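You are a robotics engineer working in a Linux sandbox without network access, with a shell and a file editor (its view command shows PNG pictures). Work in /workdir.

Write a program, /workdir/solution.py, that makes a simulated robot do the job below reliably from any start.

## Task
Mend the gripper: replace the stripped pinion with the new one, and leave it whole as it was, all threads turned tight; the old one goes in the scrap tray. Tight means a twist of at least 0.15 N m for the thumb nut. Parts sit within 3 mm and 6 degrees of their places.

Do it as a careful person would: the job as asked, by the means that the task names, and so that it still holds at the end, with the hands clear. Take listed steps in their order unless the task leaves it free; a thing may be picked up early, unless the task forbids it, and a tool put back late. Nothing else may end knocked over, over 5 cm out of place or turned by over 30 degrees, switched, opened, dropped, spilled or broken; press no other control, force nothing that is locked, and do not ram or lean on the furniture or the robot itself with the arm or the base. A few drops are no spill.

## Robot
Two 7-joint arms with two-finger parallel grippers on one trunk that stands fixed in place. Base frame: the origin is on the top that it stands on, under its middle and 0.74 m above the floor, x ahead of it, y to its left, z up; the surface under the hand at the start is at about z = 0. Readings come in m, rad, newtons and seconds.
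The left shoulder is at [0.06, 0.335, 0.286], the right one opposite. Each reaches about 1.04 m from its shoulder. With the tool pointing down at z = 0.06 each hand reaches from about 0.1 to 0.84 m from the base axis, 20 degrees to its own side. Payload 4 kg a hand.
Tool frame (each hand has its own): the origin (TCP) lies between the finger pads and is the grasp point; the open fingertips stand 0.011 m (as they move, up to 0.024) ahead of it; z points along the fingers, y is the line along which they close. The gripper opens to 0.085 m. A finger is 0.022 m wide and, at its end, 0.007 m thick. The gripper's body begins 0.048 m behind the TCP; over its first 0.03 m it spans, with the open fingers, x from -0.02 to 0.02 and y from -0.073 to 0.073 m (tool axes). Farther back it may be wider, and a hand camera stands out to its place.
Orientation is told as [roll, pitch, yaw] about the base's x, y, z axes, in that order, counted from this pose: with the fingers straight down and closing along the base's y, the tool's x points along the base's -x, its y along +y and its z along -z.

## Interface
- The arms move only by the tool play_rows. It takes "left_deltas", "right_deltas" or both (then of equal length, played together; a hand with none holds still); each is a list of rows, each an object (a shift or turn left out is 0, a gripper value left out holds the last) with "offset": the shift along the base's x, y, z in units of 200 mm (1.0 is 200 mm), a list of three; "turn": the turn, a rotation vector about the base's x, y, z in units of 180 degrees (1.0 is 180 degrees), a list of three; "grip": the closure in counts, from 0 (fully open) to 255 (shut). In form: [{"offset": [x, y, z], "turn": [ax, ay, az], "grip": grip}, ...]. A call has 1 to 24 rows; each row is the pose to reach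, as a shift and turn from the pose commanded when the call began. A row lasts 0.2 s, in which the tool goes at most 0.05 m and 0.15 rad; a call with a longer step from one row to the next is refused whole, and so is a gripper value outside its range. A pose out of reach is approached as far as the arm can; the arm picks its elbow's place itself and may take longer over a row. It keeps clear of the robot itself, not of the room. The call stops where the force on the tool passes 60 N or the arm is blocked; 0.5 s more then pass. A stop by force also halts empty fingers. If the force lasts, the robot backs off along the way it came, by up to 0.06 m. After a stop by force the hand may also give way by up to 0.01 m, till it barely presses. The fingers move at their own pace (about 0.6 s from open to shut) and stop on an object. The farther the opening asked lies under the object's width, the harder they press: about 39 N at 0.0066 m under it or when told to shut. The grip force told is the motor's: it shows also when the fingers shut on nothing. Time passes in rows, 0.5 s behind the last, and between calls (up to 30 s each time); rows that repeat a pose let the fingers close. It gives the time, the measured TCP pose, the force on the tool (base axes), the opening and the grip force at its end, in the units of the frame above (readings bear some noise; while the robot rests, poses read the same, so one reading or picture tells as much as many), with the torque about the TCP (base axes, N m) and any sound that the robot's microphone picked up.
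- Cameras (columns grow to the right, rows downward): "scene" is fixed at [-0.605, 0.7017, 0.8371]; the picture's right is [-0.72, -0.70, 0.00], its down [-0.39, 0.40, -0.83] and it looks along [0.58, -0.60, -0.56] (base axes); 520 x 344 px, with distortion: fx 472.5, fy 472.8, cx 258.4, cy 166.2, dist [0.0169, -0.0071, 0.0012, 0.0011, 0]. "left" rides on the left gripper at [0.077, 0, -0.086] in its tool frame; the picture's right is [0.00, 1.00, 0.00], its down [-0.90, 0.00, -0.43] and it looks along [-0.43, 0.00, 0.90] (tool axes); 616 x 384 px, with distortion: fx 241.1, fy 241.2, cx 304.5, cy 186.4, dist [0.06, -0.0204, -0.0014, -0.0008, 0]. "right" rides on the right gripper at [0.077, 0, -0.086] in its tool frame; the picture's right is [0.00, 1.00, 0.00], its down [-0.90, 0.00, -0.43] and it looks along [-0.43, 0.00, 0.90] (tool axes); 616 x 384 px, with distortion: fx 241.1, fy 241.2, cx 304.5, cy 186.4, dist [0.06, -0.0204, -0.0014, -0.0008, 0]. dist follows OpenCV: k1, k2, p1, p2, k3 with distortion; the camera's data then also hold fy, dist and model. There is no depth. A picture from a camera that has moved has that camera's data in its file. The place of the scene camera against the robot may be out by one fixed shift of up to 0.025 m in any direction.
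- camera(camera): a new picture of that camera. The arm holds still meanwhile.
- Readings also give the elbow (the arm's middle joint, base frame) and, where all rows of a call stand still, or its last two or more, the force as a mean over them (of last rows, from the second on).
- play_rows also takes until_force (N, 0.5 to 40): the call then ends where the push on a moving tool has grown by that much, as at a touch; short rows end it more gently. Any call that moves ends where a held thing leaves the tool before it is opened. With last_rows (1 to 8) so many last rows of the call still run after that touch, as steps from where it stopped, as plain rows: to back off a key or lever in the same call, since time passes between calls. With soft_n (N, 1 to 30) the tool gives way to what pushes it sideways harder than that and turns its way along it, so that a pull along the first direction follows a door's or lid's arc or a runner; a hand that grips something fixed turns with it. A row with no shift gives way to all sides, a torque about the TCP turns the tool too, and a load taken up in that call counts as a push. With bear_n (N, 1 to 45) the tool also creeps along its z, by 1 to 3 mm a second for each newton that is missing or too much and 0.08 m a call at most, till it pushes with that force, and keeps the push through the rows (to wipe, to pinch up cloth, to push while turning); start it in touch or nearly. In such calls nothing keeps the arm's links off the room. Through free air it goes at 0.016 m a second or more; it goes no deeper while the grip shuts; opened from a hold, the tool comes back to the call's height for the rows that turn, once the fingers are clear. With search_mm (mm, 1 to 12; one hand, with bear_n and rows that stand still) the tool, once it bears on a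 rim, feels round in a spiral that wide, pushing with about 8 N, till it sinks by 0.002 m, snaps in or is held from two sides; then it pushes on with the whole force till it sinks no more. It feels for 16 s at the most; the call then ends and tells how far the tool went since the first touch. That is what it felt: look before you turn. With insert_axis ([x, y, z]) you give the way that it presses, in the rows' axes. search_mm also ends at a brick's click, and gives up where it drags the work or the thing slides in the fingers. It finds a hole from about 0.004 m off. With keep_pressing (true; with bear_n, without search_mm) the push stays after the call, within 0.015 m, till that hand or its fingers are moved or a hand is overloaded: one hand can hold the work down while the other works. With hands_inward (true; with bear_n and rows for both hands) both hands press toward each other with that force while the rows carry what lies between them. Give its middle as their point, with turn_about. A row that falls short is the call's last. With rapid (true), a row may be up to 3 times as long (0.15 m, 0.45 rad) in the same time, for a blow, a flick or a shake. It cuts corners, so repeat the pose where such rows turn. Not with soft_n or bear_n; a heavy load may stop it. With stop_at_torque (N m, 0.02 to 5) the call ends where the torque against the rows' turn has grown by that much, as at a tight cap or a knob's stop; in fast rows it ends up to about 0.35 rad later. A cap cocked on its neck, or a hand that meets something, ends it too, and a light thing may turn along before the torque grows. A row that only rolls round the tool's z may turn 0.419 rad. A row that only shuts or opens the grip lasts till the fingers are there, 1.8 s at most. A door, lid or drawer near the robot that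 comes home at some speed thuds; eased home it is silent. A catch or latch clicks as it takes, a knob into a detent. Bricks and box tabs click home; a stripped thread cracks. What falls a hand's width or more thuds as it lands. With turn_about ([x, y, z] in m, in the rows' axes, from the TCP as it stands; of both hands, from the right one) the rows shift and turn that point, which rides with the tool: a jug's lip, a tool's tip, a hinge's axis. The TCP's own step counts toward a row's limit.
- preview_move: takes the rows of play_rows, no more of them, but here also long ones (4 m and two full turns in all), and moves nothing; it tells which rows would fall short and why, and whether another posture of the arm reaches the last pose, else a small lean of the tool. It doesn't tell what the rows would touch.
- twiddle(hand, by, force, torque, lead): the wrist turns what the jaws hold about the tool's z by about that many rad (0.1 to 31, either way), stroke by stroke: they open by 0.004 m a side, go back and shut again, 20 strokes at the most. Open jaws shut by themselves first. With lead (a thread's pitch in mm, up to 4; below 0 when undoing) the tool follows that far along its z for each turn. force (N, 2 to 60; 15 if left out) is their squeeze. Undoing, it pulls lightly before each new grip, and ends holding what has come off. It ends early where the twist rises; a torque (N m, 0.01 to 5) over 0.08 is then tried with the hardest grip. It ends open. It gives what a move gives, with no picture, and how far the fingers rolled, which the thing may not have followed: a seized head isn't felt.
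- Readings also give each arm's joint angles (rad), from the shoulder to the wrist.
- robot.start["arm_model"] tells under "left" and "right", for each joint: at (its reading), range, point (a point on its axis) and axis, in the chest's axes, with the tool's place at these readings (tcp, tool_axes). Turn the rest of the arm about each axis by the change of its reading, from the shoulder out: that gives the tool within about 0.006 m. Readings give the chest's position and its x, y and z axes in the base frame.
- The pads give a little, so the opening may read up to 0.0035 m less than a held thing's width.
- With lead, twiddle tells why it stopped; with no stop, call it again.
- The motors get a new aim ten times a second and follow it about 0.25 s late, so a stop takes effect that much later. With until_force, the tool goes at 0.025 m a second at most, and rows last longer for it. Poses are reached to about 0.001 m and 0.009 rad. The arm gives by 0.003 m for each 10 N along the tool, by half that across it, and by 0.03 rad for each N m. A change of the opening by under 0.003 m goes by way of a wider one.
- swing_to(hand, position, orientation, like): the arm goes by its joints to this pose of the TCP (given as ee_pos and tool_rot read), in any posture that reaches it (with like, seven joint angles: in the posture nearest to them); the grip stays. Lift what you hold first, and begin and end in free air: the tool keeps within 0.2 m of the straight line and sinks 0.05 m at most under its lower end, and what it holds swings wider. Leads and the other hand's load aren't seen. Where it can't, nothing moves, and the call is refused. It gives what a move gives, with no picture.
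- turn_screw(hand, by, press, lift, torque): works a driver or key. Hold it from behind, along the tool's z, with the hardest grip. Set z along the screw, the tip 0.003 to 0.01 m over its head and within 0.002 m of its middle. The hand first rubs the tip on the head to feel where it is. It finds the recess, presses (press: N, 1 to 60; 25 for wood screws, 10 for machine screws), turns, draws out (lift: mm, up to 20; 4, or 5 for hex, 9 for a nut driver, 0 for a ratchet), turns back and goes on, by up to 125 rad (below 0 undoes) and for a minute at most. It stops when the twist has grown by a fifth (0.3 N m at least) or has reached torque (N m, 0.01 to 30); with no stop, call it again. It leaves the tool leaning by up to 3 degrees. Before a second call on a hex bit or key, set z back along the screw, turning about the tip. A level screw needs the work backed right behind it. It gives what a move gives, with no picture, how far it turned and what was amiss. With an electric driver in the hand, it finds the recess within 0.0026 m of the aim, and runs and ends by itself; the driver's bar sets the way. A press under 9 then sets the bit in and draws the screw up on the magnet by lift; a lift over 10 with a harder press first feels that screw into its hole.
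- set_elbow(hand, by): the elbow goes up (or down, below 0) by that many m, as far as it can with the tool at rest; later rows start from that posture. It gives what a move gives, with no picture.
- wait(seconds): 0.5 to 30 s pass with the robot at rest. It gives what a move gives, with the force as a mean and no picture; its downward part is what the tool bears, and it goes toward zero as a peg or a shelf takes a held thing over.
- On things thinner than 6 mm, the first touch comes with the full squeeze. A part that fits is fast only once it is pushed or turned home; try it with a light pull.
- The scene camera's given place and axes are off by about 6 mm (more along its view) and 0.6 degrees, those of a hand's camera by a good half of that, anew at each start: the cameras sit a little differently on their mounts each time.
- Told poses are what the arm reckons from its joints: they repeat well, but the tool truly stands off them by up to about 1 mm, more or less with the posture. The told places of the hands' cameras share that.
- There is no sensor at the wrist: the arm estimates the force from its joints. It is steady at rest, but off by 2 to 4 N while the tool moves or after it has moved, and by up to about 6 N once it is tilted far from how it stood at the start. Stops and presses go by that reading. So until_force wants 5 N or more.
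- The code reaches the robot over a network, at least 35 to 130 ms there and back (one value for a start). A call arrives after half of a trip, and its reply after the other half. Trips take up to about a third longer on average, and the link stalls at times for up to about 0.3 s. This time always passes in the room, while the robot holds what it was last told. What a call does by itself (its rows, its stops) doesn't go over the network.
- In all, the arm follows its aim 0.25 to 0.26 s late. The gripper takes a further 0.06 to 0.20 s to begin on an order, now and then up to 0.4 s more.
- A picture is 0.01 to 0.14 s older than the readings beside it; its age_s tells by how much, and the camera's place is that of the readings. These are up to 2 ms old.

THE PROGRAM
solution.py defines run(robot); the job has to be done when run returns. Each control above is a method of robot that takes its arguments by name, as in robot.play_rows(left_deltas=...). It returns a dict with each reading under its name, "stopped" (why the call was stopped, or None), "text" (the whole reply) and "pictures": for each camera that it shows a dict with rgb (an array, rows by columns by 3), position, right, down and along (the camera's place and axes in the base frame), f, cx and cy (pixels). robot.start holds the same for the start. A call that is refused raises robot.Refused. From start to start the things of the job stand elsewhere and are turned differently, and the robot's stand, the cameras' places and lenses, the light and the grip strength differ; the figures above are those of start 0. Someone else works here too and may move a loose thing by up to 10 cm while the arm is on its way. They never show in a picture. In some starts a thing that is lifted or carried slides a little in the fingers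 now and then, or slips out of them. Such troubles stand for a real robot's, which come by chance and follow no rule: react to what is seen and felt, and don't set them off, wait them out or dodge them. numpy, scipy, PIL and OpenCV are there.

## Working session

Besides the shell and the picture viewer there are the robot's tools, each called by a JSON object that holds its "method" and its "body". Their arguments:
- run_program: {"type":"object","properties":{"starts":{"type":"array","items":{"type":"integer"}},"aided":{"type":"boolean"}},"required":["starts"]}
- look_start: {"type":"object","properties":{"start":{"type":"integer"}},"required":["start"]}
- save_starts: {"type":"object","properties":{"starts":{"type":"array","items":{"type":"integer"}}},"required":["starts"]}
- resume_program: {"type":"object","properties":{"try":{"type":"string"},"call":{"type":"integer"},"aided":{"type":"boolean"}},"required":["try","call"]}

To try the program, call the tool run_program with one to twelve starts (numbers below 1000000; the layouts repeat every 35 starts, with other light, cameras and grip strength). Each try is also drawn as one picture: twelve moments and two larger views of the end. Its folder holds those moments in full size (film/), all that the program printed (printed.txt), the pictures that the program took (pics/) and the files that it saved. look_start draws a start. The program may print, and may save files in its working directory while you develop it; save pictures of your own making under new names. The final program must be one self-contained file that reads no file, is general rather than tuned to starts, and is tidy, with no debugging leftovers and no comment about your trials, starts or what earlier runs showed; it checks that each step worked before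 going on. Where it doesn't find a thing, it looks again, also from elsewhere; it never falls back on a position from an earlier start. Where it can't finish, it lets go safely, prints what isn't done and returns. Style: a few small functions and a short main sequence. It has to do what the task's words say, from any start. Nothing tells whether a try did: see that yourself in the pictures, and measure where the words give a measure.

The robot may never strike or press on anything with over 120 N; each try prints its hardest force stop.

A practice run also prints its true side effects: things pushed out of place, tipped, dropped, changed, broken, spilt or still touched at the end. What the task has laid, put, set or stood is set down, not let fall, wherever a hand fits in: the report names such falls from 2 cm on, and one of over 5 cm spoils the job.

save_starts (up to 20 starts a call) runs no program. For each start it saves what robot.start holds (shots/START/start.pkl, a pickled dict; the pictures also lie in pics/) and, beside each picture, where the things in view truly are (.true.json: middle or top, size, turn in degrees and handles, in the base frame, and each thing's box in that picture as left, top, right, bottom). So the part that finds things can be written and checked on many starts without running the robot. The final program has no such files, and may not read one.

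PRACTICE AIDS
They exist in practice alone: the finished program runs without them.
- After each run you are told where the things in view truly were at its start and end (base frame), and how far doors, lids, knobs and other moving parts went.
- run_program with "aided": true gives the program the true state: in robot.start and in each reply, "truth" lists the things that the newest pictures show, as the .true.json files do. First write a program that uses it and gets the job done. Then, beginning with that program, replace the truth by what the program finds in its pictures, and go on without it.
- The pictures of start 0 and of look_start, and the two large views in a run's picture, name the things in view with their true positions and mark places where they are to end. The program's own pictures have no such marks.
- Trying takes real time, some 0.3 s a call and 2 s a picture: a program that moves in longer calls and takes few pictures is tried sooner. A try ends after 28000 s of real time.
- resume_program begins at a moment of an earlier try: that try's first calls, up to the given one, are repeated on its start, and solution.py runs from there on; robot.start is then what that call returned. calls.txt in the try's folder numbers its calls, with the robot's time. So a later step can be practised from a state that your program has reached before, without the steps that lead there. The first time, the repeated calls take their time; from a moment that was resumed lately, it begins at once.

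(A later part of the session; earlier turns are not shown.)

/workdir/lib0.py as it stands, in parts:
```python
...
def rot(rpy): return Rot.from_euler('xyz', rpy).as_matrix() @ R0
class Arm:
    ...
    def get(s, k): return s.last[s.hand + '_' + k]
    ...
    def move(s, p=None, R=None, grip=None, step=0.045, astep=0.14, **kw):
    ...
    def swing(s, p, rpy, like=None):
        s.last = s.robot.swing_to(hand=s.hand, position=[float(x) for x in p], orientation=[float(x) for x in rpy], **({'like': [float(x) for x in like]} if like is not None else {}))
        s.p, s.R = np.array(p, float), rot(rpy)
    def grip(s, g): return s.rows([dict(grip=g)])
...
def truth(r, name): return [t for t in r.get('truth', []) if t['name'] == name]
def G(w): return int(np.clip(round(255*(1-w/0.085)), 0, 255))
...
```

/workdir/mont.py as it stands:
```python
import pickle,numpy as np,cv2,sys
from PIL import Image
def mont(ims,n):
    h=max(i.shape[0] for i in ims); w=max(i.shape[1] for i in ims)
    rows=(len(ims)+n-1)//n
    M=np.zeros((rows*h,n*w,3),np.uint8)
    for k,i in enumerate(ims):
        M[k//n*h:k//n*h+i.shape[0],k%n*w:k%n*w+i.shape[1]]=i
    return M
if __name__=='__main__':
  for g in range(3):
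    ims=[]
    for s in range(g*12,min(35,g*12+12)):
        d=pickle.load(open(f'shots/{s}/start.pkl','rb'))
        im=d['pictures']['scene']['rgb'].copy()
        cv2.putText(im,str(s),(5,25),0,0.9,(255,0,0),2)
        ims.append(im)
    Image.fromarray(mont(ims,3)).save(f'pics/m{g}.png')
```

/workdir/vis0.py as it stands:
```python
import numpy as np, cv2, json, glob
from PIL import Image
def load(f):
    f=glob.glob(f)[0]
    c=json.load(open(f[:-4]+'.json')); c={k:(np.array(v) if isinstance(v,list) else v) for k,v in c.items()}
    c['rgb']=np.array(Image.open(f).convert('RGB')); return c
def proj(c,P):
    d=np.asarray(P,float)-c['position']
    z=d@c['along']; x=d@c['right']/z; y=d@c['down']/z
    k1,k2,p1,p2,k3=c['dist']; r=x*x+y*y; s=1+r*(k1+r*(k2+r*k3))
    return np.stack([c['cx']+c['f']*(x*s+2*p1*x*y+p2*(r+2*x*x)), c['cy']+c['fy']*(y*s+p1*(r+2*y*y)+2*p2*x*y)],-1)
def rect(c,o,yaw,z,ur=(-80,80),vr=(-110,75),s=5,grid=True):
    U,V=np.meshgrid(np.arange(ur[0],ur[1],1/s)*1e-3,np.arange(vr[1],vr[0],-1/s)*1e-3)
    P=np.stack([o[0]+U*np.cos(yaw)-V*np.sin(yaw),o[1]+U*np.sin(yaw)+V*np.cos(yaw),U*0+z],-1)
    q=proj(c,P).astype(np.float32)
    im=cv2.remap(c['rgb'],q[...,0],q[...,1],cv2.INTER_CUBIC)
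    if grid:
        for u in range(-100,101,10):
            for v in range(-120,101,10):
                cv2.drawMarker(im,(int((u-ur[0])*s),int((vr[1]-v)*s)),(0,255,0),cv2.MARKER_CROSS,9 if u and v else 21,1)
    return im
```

{"method": "resume_program", "body": {"try": "runs/012_start3", "call": 160, "aided": true}}

```text
start 3: the program ran to its end; ended at 545 s after 13 calls; force stops 0; side effects: gr nut0 is still touched; picture: runs/013_start3/film.png
truly, at the start (base frame, m): gripper body middle [0.37, 0.338, 0.025], turned -116.0 degrees; short rack finger middle [0.306, 0.347, 0.025], turned -116.0 degrees; long rack finger middle [0.341, 0.374, 0.025], turned -116.0 degrees; new pinion middle [0.196, 0.199, 0.012], turned 78.0 degrees; window cover middle [0.364, 0.341, 0.036], turned -116.0 degrees; thumb nut middle [0.375, 0.365, 0.047], turned -116.0 degrees; thumb nut middle [0.352, 0.317, 0.047], turned -116.0 degrees; stripped pinion middle [0.364, 0.341, 0.032], turned -116.0 degrees; scrap tray top [0.445, 0.562, 0.004], turned -128.0 degrees; leaflet middle [0.529, 0.172, 0.133], turned -139.0 degrees; scrap tray middle [0.445, 0.562, 0.015], turned -128.0 degrees
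truly, at the end (base frame, m): gripper body middle [0.362, 0.349, 0.025], turned -105.0 degrees; short rack finger middle [0.298, 0.347, 0.025], turned -106.0 degrees; long rack finger middle [0.327, 0.378, 0.025], turned -105.0 degrees; new pinion middle [0.355, 0.351, 0.032], turned 75.0 degrees; window cover middle [0.355, 0.35, 0.036], turned -106.0 degrees; thumb nut middle [0.363, 0.376, 0.047], turned 87.0 degrees; thumb nut middle [0.314, 0.24, 0.007], turned 0.0 degrees; stripped pinion middle [0.446, 0.563, 0.016], turned -86.0 degrees; scrap tray top [0.445, 0.562, 0.004], turned -128.0 degrees; scrap tray middle [0.445, 0.562, 0.015], turned -128.0 degrees; leaflet middle [0.53, 0.168, 0.133], turned -138.0 degrees; hex key set middle [0.186, -0.314, 0.014], turned 70.0 degrees
 t 430.0 pos [0.3597, 0.3745, 0.0738] rot [0.004, 0.0, -0.7] F [-0.3, 0.6, -0.4] M [-0.06, -0.07, -0.02] w 0.0351 gf 0.0 stop 
{'stopped': None, 'time': 430.0, 'fingers rolled': 15.184, 'strokes': 6} [-0.922, 0.752, -1.131, 2.269, 1.033, 0.808, 2.906]
[('gripp', [0.367, 0.349, 0.025], -89.0, 0), ('thumb', [0.36, 0.375, 0.05], -175.0, 0), ('thumb', [0.314, 0.24, 0.007], 0.0, 0)]
 t 500.6 pos [0.3613, 0.3765, 0.0718] rot [-0.009, -0.01, -0.704] F [-0.2, 2.5, 1.1] M [-0.25, 0.0, 0.05] w 0.0351 gf 0.1 stop 
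{'stopped': None, 'time': 500.6, 'fingers rolled': 15.708, 'strokes': 6} [-0.937, 0.763, -1.126, 2.262, 1.028, 0.798, 2.939]
[('gripp', [0.368, 0.35, 0.025], -90.0, 0), ('thumb', [0.362, 0.377, 0.048], 5.0, 0), ('thumb', [0.314, 0.24, 0.007], 0.0, 0)]
 t 537.8 pos [0.3612, 0.3768, 0.0713] rot [0.0, 0.007, 1.918] F [0.5, 0.5, 0.1] M [0.04, 0.06, 0.08] w 0.0351 gf 0.0 stop the twist at the wrist rose to the torque asked for
{'stopped': 'the twist at the wrist rose to the torque asked for', 'time': 537.8, 'fingers rolled': 4.259, 'strokes': 4} [-0.492, 0.476, -0.429, 2.278, 0.431, 0.459, 0.939]
[('gripp', [0.363, 0.349, 0.025], -103.0, 0), ('thumb', [0.362, 0.377, 0.047], 95.0, 0), ('thumb', [0.314, 0.24, 0.007], 0.0, 0)]
 t 539.2 pos [0.3612, 0.3768, 0.0713] rot [0.0, 0.007, 1.918] F [0.6, 0.4, 0.1] M [0.08, 0.09, 0.04] w 0.0232 gf 38.3 stop 
 t 540.9 pos [0.3611, 0.377, 0.0713] rot [0.0, 0.007, 1.862] F [0.8, 0.1, 1.2] M [0.1, 0.09, 0.25] w 0.0232 gf 38.9 stop 
[('gripp', [0.363, 0.349, 0.025], -103.0, 0), ('thumb', [0.362, 0.377, 0.047], 93.0, 0), ('thumb', [0.314, 0.24, 0.007], 0.0, 0)]
 t 542.6 pos [0.3614, 0.3768, 0.0713] rot [-0.002, 0.009, 1.801] F [1.2, -0.7, 0.5] M [0.05, 0.21, 0.17] w 0.0232 gf 38.8 stop 
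[('gripp', [0.362, 0.349, 0.025], -104.0, 0), ('thumb', [0.363, 0.376, 0.047], 90.0, 0), ('thumb', [0.314, 0.24, 0.007], 0.0, 0)]
 t 544.5 pos [0.3615, 0.3768, 0.0713] rot [-0.002, 0.009, 1.742] F [0.4, 0.6, 1.3] M [-0.04, 0.1, 0.15] w 0.0232 gf 38.9 stop 
[('gripp', [0.362, 0.349, 0.025], -105.0, 0), ('thumb', [0.363, 0.376, 0.047], 87.0, 0)]
```

```bash
cd /workdir; head -8 runs/013*/printed.txt | cut -c1-350
```

```text
 t 430.0 pos [0.3597, 0.3745, 0.0738] rot [0.004, 0.0, -0.7] F [-0.3, 0.6, -0.4] M [-0.06, -0.07, -0.02] w 0.0351 gf 0.0 stop 
{'stopped': None, 'time': 430.0, 'fingers rolled': 15.184, 'strokes': 6} [-0.922, 0.752, -1.131, 2.269, 1.033, 0.808, 2.906]
[('gripp', [0.367, 0.349, 0.025], -89.0, 0), ('thumb', [0.36, 0.375, 0.05], -175.0, 0), ('thumb', [0.314, 0.24, 0.007], 0.0, 0)]
 t 500.6 pos [0.3613, 0.3765, 0.0718] rot [-0.009, -0.01, -0.704] F [-0.2, 2.5, 1.1] M [-0.25, 0.0, 0.05] w 0.0351 gf 0.1 stop 
{'stopped': None, 'time': 500.6, 'fingers rolled': 15.708, 'strokes': 6} [-0.937, 0.763, -1.126, 2.262, 1.028, 0.798, 2.939]
[('gripp', [0.368, 0.35, 0.025], -90.0, 0), ('thumb', [0.362, 0.377, 0.048], 5.0, 0), ('thumb', [0.314, 0.24, 0.007], 0.0, 0)]
 t 537.8 pos [0.3612, 0.3768, 0.0713] rot [0.0, 0.007, 1.918] F [0.5, 0.5, 0.1] M [0.04, 0.06, 0.08] w 0.0351 gf 0.0 stop the twist at the wrist rose to the torque asked for
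{'stopped': 'the twist at the wrist rose to the torque asked for', 'time': 537.8, 'fingers rolled': 4.259, 'strokes': 4} [-0.492, 0.476, -0.429, 2.278, 0.431, 0.459, 0.939]
```

```bash
cd /workdir; python3 -c "
from vis0 import *
from mont import mont
ims=[]
for s,box in [(27,(260,0,450,170)),(30,(300,0,490,200)),(11,(260,0,450,180)),(12,(140,0,330,210)),(12,(170,110,300,230)),(6,(220,200,350,320)),(22,(150,130,280,250)),(31,(70,90,200,210))]:
    im=load(f'shots/{s}/pics/000_scene.png')['rgb'][box[1]:box[3],box[0]:box[2]]
    k=380/max(im.shape[:2]); im=cv2.resize(im,None,fx=k,fy=k,interpolation=cv2.INTER_CUBIC); ims.append((255*(im/255.)**0.6).astype(np.uint8))
Image.fromarray(mont(ims,4)).save('pics/a.png')
"
```

```text
(no output)
```

View /workdir/pics/a.png

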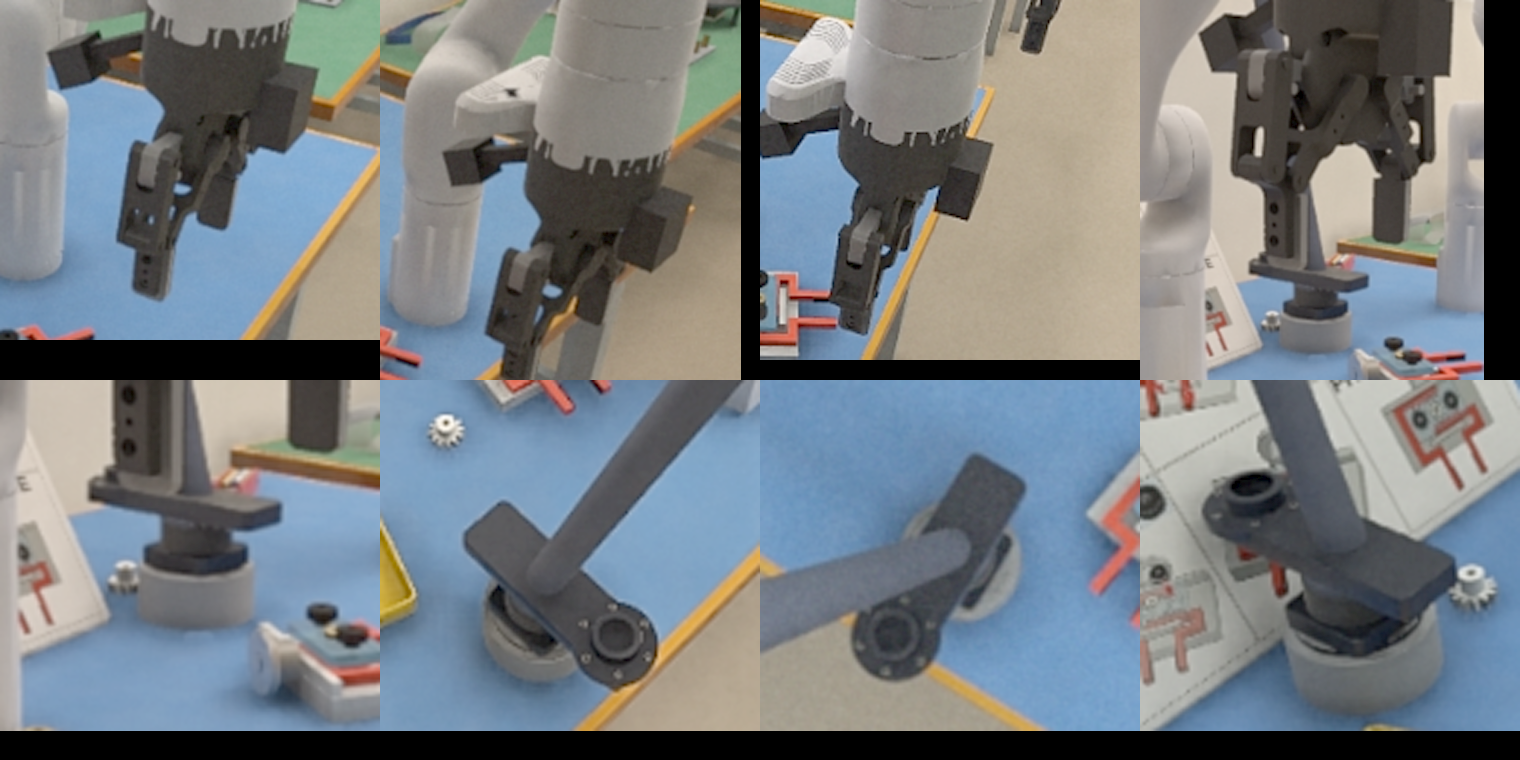

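```bash
cd /workdir; cat > kin.py <<'E'
SIDE = {"left": 1.0, "right": -1.0}
SHOULDER = np.array([0.06, 0.335, 0.286])
UPPER, FORE, HAND = 0.4208, 0.3143, 0.3095
LIMIT = np.array([3.05, 2.19, 3.05, 2.53, 3.05, 2.04, 3.05])
def unit(v): return v / np.linalg.norm(v)
def zyz(M):
    return np.arctan2(M[1, 2], M[0, 2]), np.arccos(np.clip(M[2, 2], -1, 1)), np.arctan2(M[2, 1], -M[2, 0])
def posture(hand, p, R, swivel):
    mirror = np.array([1.0, SIDE[hand], 1.0])
    p, R = p * mirror, R * np.outer(mirror, mirror)
    wrist = p - HAND * R[:, 2]
    span = np.linalg.norm(wrist - SHOULDER)
    if not 0.11 < span < UPPER + FORE - 0.001: return None
    ahead = (wrist - SHOULDER) / span
    out = unit(np.cross(Z, ahead)); up = np.cross(ahead, out)
    along = (UPPER**2 - FORE**2 + span**2) / (2 * span)
    bend = np.cos(swivel) * up + np.sin(swivel) * out
    elbow = SHOULDER + along * ahead + np.sqrt(UPPER**2 - along**2) * bend
    upper, fore, hinge = unit(elbow - SHOULDER), unit(wrist - elbow), np.cross(bend, ahead)
    a, b, c = zyz(np.column_stack([np.cross(hinge, upper), hinge, upper]))
    if abs(c) > np.pi / 2: a, b, c = a - np.pi * np.sign(a), -b, c - np.pi * np.sign(c)
    d, e, f = zyz(np.column_stack([np.cross(hinge, fore), hinge, fore]).T @ R @ np.diag([-1.0, -1.0, 1.0]))
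    if abs(d) > np.pi / 2 + 0.6: d, e, f = d - np.pi * np.sign(d), -e, f - np.pi * np.sign(f)
    return np.array([-a, b, c, np.arccos(upper @ fore), d, e, f]), elbow * mirror, wrist * mirror
E
cat lib0.py kin.py > t.py; cat >> t.py <<'E'
np.set_printoptions(precision=3,suppress=True)
print(posture('left',np.array([0.36,0.34,0.15]),rot([0,0,1.64]),0))
print(posture('right',np.array([0.24,0.18,0.25]),rot([0,0,-1.779]),0), [1.192, 0.599, -0.07, 1.213, 0.044, 1.333, 0.103])
for s in (-0.7,0.7): print(posture('left',np.array([0.36,0.34,0.15]),rot([0,0,-1.64]),s), [1.021, 0.714, 1.634, 2.234, -0.815, 1.122, -0.442])
E
python3 t.py
cat > e10.py <<'E'
def run(robot):
    arms = {h: Arm(robot, h) for h in SIDE}
    for h, a in arms.items(): a.move([a.p[0], a.p[1], 0.42])
    order = sorted(SIDE, key=lambda h: -SIDE[h] * arms[h].p[1])
    def go(h, p, yaw, pitch=0, sw=0):
        s = SIDE[h]; p = np.array([p[0], s*p[1], p[2]]); rpy = [0, pitch, s*yaw]
        q = posture(h, p, rot(rpy), sw)[0]
        try: arms[h].swing(p, rpy, q)
        except robot.Refused as e: print('refused', h, p, e); return
        print(h, p, np.round(q, 2), np.round(arms[h].get('joint angles'), 2), arms[h].last['time'], arms[h].last['stopped'])
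        robot.camera(camera=h)
    for h in order: go(h, [0.36, 0.25, 0.42], np.pi)
    for h in order: go(h, [0.12, 0.62, 0.42], -np.pi/2 - 0.2)
    for h in order: go(h, [-0.2, 0.5, 0.42], -0.6)
    robot.camera(camera='scene')
E
cat lib0.py kin.py e10.py > solution.py
```

```text
(array([-0.017,  0.224,  0.   ,  2.2  , -0.   ,  0.718,  1.518]), array([0.153, 0.337, 0.696]), array([0.36, 0.34, 0.46]))
(array([ 1.235,  0.606,  0.   ,  1.197, -0.   ,  1.338,  0.128]), array([ 0.139, -0.109,  0.632]), array([0.24 , 0.18 , 0.559])) [1.192, 0.599, -0.07, 1.213, 0.044, 1.333, 0.103]
(array([ 0.976,  0.599,  1.422,  2.2  , -0.734,  0.984, -0.623]), array([0.193, 0.138, 0.634]), array([0.36, 0.34, 0.46])) [1.021, 0.714, 1.634, 2.234, -0.815, 1.122, -0.442]
(array([-1.009,  0.599, -1.422,  2.2  ,  0.734,  0.984, -2.347]), array([0.186, 0.536, 0.634]), array([0.36, 0.34, 0.46])) [1.021, 0.714, 1.634, 2.234, -0.815, 1.122, -0.442]
```

{"method": "run_program", "body": {"starts": [12,7,30,9]}}

```text
start 12: the program ran to its end; ended at 36 s after 15 calls; force stops 0; side effects: none; picture: runs/014_start12/film.png
truly, at the start (base frame, m): gripper body middle [0.189, -0.079, 0.025], turned 147.0 degrees; short rack finger middle [0.205, -0.017, 0.025], turned 147.0 degrees; long rack finger middle [0.227, -0.054, 0.025], turned 147.0 degrees; new pinion middle [-0.094, 0.016, 0.012], turned -53.0 degrees; window cover middle [0.192, -0.073, 0.036], turned 147.0 degrees; thumb nut middle [0.215, -0.088, 0.047], turned 147.0 degrees; thumb nut middle [0.169, -0.059, 0.047], turned 147.0 degrees; scrap tray top [0.177, -0.387, 0.004], turned 87.0 degrees; scrap tray middle [0.177, -0.387, 0.015], turned 87.0 degrees
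truly, at the end (base frame, m): gripper body middle [0.189, -0.079, 0.025], turned 147.0 degrees; short rack finger middle [0.205, -0.017, 0.025], turned 147.0 degrees; long rack finger middle [0.227, -0.054, 0.025], turned 147.0 degrees; new pinion middle [-0.094, 0.016, 0.012], turned -53.0 degrees; window cover middle [0.192, -0.073, 0.036], turned 147.0 degrees; thumb nut middle [0.215, -0.088, 0.047], turned 147.0 degrees; thumb nut middle [0.169, -0.059, 0.047], turned 147.0 degrees; stripped pinion middle [0.192, -0.073, 0.032], turned 147.0 degrees; scrap tray top [0.177, -0.387, 0.004], turned 87.0 degrees; leaflet middle [-0.117, -0.284, 0.133], turned 95.0 degrees; hex key set middle [-0.254, 0.39, 0.014], turned -65.0 degrees
right [ 0.36 -0.25  0.42] [ 0.28 -0.    0.    1.5   0.    1.64 -0.28] [ 0.29 -0.    0.03  1.5   0.    1.65 -0.26] 9.4 None
left [0.36 0.25 0.42] [ 0.28 -0.    0.    1.5   0.    1.64 -0.28] [ 0.44 -0.01  0.18  1.51  0.    1.64 -0.26] 17.4 None
right [ 0.12 -0.62  0.42] [-1.36 -0.05  0.    1.55  0.    1.64 -0.01] [-1.17 -0.05  0.19  1.54  0.01  1.64 -0.01] 22.4 None
left [0.12 0.62 0.42] [-1.36 -0.05  0.    1.55  0.    1.64 -0.01] [-1.25 -0.04  0.12  1.54  0.    1.65 -0.  ] 27.8 None
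right [-0.2  -0.5   0.42] [-2.58 -0.01  0.    1.51  0.    1.64  0.03] [-2.38 -0.01  0.18  1.51  0.    1.65  0.02] 31.9 None
left [-0.2   0.5   0.42] [-2.58 -0.01  0.    1.51  0.    1.64  0.03] [-2.04 -0.02  0.52  1.52  0.01  1.65  0.02] 35.6 None

start 7: the program ran to its end; ended at 36 s after 15 calls; force stops 0; side effects: none; picture: runs/014_start7/film.png
truly, at the start (base frame, m): gripper body middle [0.163, 0.151, 0.025], turned 76.0 degrees; short rack finger middle [0.227, 0.155, 0.025], turned 76.0 degrees; long rack finger middle [0.198, 0.122, 0.025], turned 76.0 degrees; window cover middle [0.169, 0.149, 0.036], turned 76.0 degrees; thumb nut middle [0.163, 0.123, 0.047], turned 76.0 degrees; thumb nut middle [0.176, 0.176, 0.047], turned 76.0 degrees; stripped pinion middle [0.169, 0.149, 0.032], turned 76.0 degrees; scrap tray top [0.243, -0.083, 0.004], turned 61.0 degrees; scrap tray middle [0.243, -0.083, 0.015], turned 61.0 degrees
truly, at the end (base frame, m): gripper body middle [0.163, 0.151, 0.025], turned 76.0 degrees; short rack finger middle [0.227, 0.155, 0.025], turned 76.0 degrees; long rack finger middle [0.198, 0.122, 0.025], turned 76.0 degrees; new pinion middle [0.174, 0.506, 0.012], turned 147.0 degrees; window cover middle [0.169, 0.149, 0.036], turned 76.0 degrees; thumb nut middle [0.163, 0.123, 0.047], turned 76.0 degrees; thumb nut middle [0.176, 0.176, 0.047], turned 76.0 degrees; stripped pinion middle [0.169, 0.149, 0.032], turned 76.0 degrees; scrap tray top [0.243, -0.083, 0.004], turned 61.0 degrees; leaflet middle [-0.146, 0.273, 0.133], turned 91.0 degrees; calculator middle [-0.184, -0.35, 0.01], turned 82.0 degrees
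left [0.36 0.25 0.42] [ 0.28 -0.    0.    1.5   0.    1.64 -0.28] [ 0.15 -0.   -0.1   1.5  -0.    1.64 -0.26] 9.5 None
right [ 0.36 -0.25  0.42] [ 0.28 -0.    0.    1.5   0.    1.64 -0.28] [ 0.44 -0.02  0.18  1.51  0.    1.64 -0.25] 17.8 None
left [0.12 0.62 0.42] [-1.36 -0.05  0.    1.55  0.    1.64 -0.01] [-1.22 -0.05  0.14  1.54  0.    1.64 -0.  ] 22.5 None
right [ 0.12 -0.62  0.42] [-1.36 -0.05  0.    1.55  0.    1.64 -0.01] [-1.31 -0.04  0.05  1.54  0.    1.64 -0.01] 27.9 None
left [-0.2   0.5   0.42] [-2.58 -0.01  0.    1.51  0.    1.64  0.03] [-2.03 -0.03  0.53  1.52  0.01  1.64  0.02] 32.0 None
right [-0.2  -0.5   0.42] [-2.58 -0.01  0.    1.51  0.    1.64  0.03] [-2.13 -0.02  0.43  1.52  0.01  1.65  0.01] 35.9 None

start 30: the program ran to its end; ended at 35 s after 15 calls; force stops 0; side effects: none; picture: runs/014_start30/film.png
truly, at the start (base frame, m): gripper body middle [0.046, 0.155, 0.025], turned 107.0 degrees; short rack finger middle [0.099, 0.191, 0.025], turned 107.0 degrees; long rack finger middle [0.091, 0.148, 0.025], turned 107.0 degrees; window cover middle [0.052, 0.157, 0.036], turned 107.0 degrees; thumb nut middle [0.06, 0.131, 0.047], turned 107.0 degrees; thumb nut middle [0.044, 0.183, 0.047], turned 107.0 degrees; stripped pinion middle [0.052, 0.157, 0.032], turned 107.0 degrees; scrap tray top [0.018, -0.143, 0.004], turned 111.0 degrees
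truly, at the end (base frame, m): gripper body middle [0.046, 0.155, 0.025], turned 107.0 degrees; short rack finger middle [0.099, 0.191, 0.025], turned 107.0 degrees; long rack finger middle [0.091, 0.148, 0.025], turned 107.0 degrees; new pinion middle [-0.091, 0.082, 0.012], turned -5.0 degrees; window cover middle [0.052, 0.157, 0.036], turned 107.0 degrees; thumb nut middle [0.06, 0.131, 0.047], turned 107.0 degrees; thumb nut middle [0.044, 0.183, 0.047], turned 107.0 degrees; stripped pinion middle [0.052, 0.157, 0.032], turned 107.0 degrees; scrap tray top [0.018, -0.143, 0.004], turned 111.0 degrees
left [0.36 0.25 0.42] [ 0.28 -0.    0.    1.5   0.    1.64 -0.28] [ 0.12 -0.   -0.13  1.5   0.    1.64 -0.26] 8.9 None
right [ 0.36 -0.25  0.42] [ 0.28 -0.    0.    1.5   0.    1.64 -0.28] [ 0.42 -0.01  0.16  1.51  0.    1.64 -0.26] 17.1 None
left [0.12 0.62 0.42] [-1.36 -0.05  0.    1.55  0.    1.64 -0.01] [-1.25 -0.05  0.11  1.54  0.    1.64 -0.  ] 21.7 None
right [ 0.12 -0.62  0.42] [-1.36 -0.05  0.    1.55  0.    1.64 -0.01] [-1.19 -0.04  0.17  1.54  0.01  1.65 -0.01] 27.0 None
left [-0.2   0.5   0.42] [-2.58 -0.01  0.    1.51  0.    1.64  0.03] [-2.04 -0.02  0.52  1.52  0.01  1.64  0.01] 30.9 None
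right [-0.2  -0.5   0.42] [-2.58 -0.01  0.    1.51  0.    1.64  0.03] [-2.27 -0.01  0.29  1.51  0.    1.65  0.02] 35.0 None

start 9: the program ran to its end; ended at 37 s after 15 calls; force stops 0; side effects: none; picture: runs/014_start9/film.png
truly, at the start (base frame, m): gripper body middle [0.208, -0.223, 0.025], turned -112.0 degrees; short rack finger middle [0.145, -0.218, 0.025], turned -112.0 degrees; long rack finger middle [0.177, -0.189, 0.025], turned -112.0 degrees; new pinion middle [-0.05, -0.495, 0.012], turned 118.0 degrees; window cover middle [0.202, -0.221, 0.036], turned -112.0 degrees; thumb nut middle [0.213, -0.196, 0.047], turned -112.0 degrees; thumb nut middle [0.192, -0.246, 0.047], turned -112.0 degrees; stripped pinion middle [0.202, -0.221, 0.032], turned -112.0 degrees; scrap tray top [0.17, 0.008, 0.004], turned -93.0 degrees; leaflet middle [0.44, -0.414, 0.133], turned -93.0 degrees; scrap tray middle [0.17, 0.008, 0.015], turned -93.0 degrees
truly, at the end (base frame, m): gripper body middle [0.208, -0.223, 0.025], turned -112.0 degrees; short rack finger middle [0.145, -0.218, 0.025], turned -112.0 degrees; long rack finger middle [0.177, -0.189, 0.025], turned -112.0 degrees; new pinion middle [-0.05, -0.495, 0.012], turned 118.0 degrees; window cover middle [0.202, -0.221, 0.036], turned -112.0 degrees; thumb nut middle [0.213, -0.196, 0.047], turned -112.0 degrees; thumb nut middle [0.192, -0.246, 0.047], turned -112.0 degrees; stripped pinion middle [0.202, -0.221, 0.032], turned -112.0 degrees; scrap tray top [0.17, 0.008, 0.004], turned -93.0 degrees
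right [ 0.36 -0.25  0.42] [ 0.28 -0.    0.    1.5   0.    1.64 -0.28] [ 0.42 -0.01  0.16  1.51  0.    1.64 -0.26] 9.6 None
left [0.36 0.25 0.42] [ 0.28 -0.    0.    1.5   0.    1.64 -0.28] [ 0.4  -0.01  0.14  1.51  0.    1.64 -0.26] 17.7 None
right [ 0.12 -0.62  0.42] [-1.36 -0.05  0.    1.55  0.    1.64 -0.01] [-1.28 -0.04  0.09  1.54  0.    1.64  0.  ] 23.1 None
left [0.12 0.62 0.42] [-1.36 -0.05  0.    1.55  0.    1.64 -0.01] [-1.24 -0.04  0.12  1.54  0.    1.65 -0.  ] 28.5 None
right [-0.2  -0.5   0.42] [-2.58 -0.01  0.    1.51  0.    1.64  0.03] [-2.06 -0.02  0.5   1.52  0.01  1.64  0.02] 32.3 None
left [-0.2   0.5   0.42] [-2.58 -0.01  0.    1.51  0.    1.64  0.03] [-2.   -0.02  0.55  1.52  0.01  1.64  0.01] 36.5 None
```

```bash
cd /workdir; python3 -c "
from vis0 import *
from mont import mont
ims=[]
for s in (12,7,30,9):
    fs=sorted(glob.glob(f'runs/014_start{s}/pics/*.png'))[3:9]
    for f in [fs[0],fs[1],fs[4],fs[5]]:
        ims.append(cv2.resize(load(f)['rgb'],None,fx=0.68,fy=0.68,interpolation=cv2.INTER_AREA))
Image.fromarray(mont(ims,4)).save('pics/a.png')
"
```

```text
(no output)
```

View /workdir/pics/a.png

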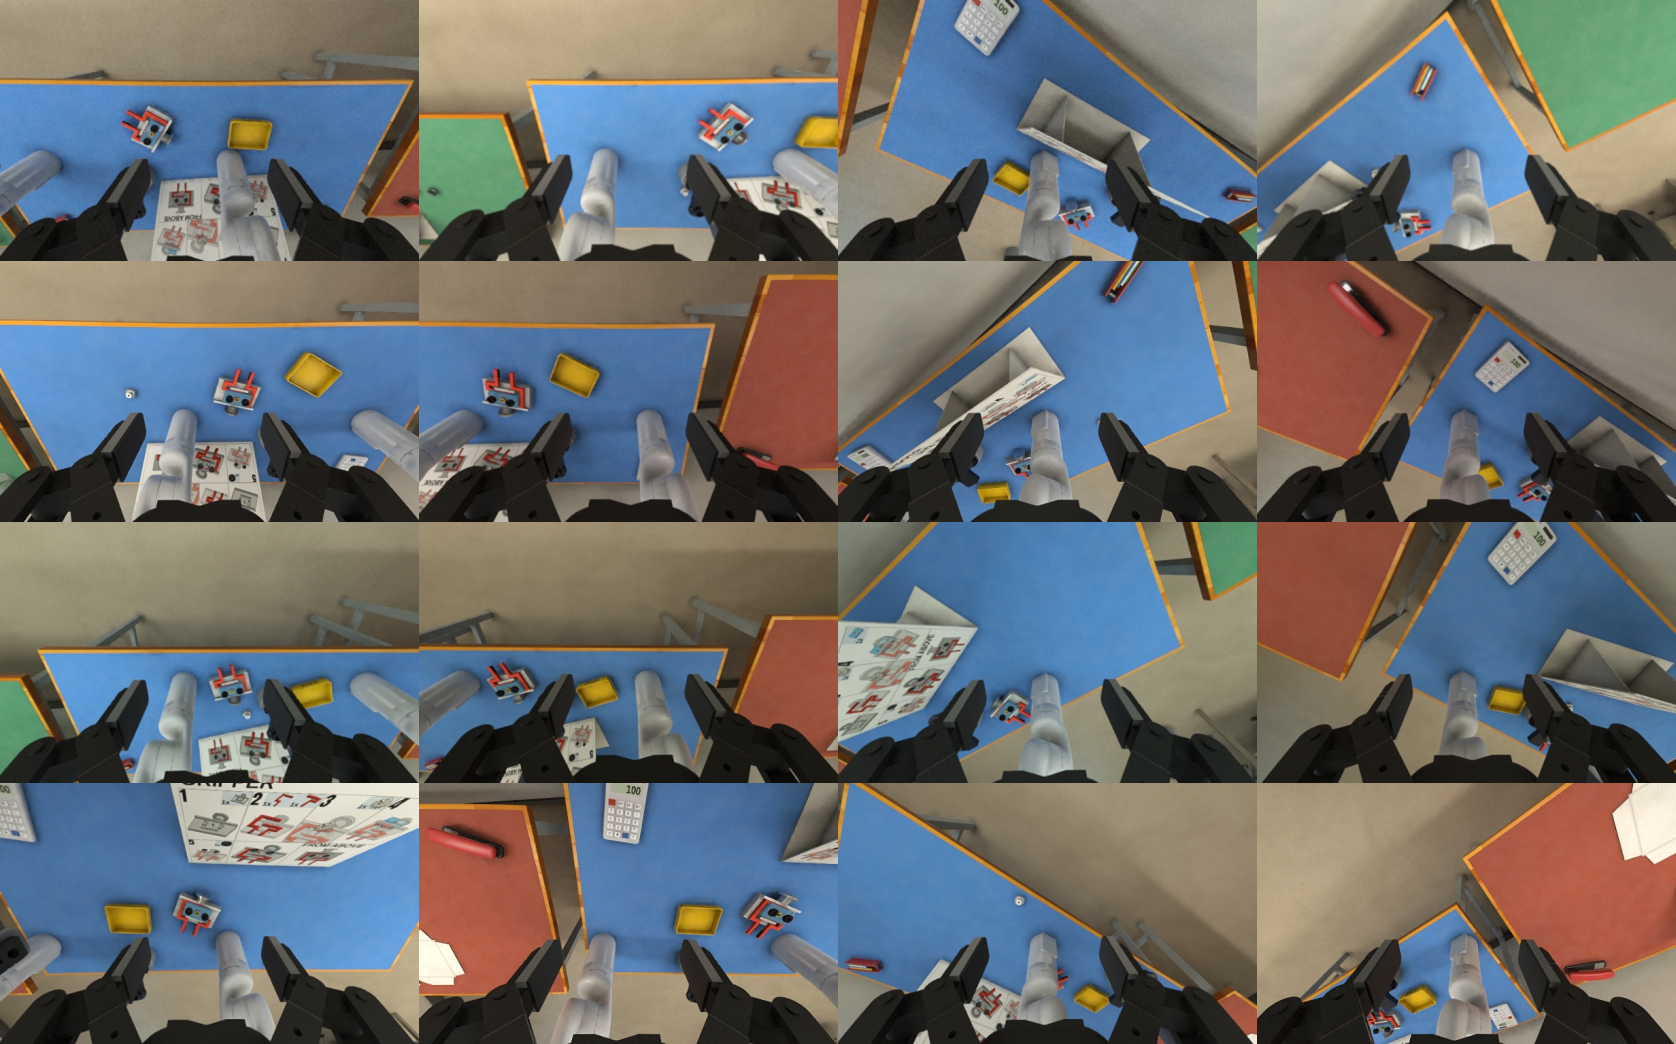

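```bash
cd /workdir; cat > e11.py <<'E'
def run(robot):
    arms = {h: Arm(robot, h) for h in SIDE}
    for h, a in arms.items(): a.move([a.p[0], a.p[1], 0.42])
    n = np.array(truth(robot.start, 'new pinion')[0]['centre']); n[2] = 0
    h = min(SIDE, key=lambda h: abs(np.hypot(n[0] - 0.06, n[1] - 0.335*SIDE[h]) - 0.45))
    other = [k for k in SIDE if k != h][0]
    def go(h, p, yaw):
        rpy = [0, 0, yaw]; q = posture(h, np.array(p), rot(rpy), 0)[0]; arms[h].swing(p, rpy, q)
    go(other, [0.25, SIDE[other]*0.62, 0.42], -SIDE[other]*2.1)
    az = np.arctan2(n[1] - 0.335*SIDE[h], n[0] - 0.06); yaw = (az + 2*np.pi) % (2*np.pi) - np.pi
    a = arms[h]; go(h, n + 0.33*Z, yaw)
    def rel(tag):
        t = truth(a.last, 'new pinion')
        if t:
            t = t[0]; d = a.R.T @ (np.array(t['centre']) - a.get('ee_pos'))
            key = (np.round(d*1000).astype(int).tolist(), t['tilt'], round(a.get('gripper_width')*1000))
            if rel.last is None or np.abs(np.array(key[0]) - rel.last[0]).max() > 1 or abs(key[1] - rel.last[1]) > 1 or a.last['stopped'] and 'as much' not in a.last['stopped']:
                print(tag, a.last['time'], key, t['yaw'], (a.last['stopped'] or '')[:120], [v for k, v in a.last.items() if 'sound' in k or 'hear' in k]); rel.last = key
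        return a.get('gripper_width') > 0.012
    rel.last = None
    for rep in range(4):
        a.move([n[0], n[1], 0.12], grip=G(0.04)); r = robot.camera(camera=h)
        t = truth(r, 'new pinion')
        if not t: print('not seen'); return
        if np.linalg.norm(np.array(t[0]['centre'])[:2] - n[:2]) > 0.004: print('MOVED', t[0], n)
        if t[0]['tilt'] > 10: print('tilted', t[0]); return
        n = np.array(t[0]['centre']); n[2] = 0
        a.move(n + 0.08*Z); a.move(n + 0.0356*Z, step=0.02); a.grip(255); rel(f'grip{rep}'); robot.camera(camera=h)
        ok = True
        for k, d in enumerate([[0,0,0.05], [0,0,0.08], [0.03,0,0.1], [0,0.03,0.1], [0,-0.03,0.1], [0,0,0.16], [0,0,0.08], [0,0,0.08], [0,0,0.045]]):
            a.move(n + d, step=0.01)
            if not rel(f'm{k}'): ok = False; break
        robot.camera(camera=h)
        if ok: a.move(n + 0.03*Z, step=0.003, until_force=6)
        a.grip(G(0.04)); a.move(a.p + 0.06*Z)
E
cat lib0.py kin.py e11.py > solution.py
```

```text
(no output)
```

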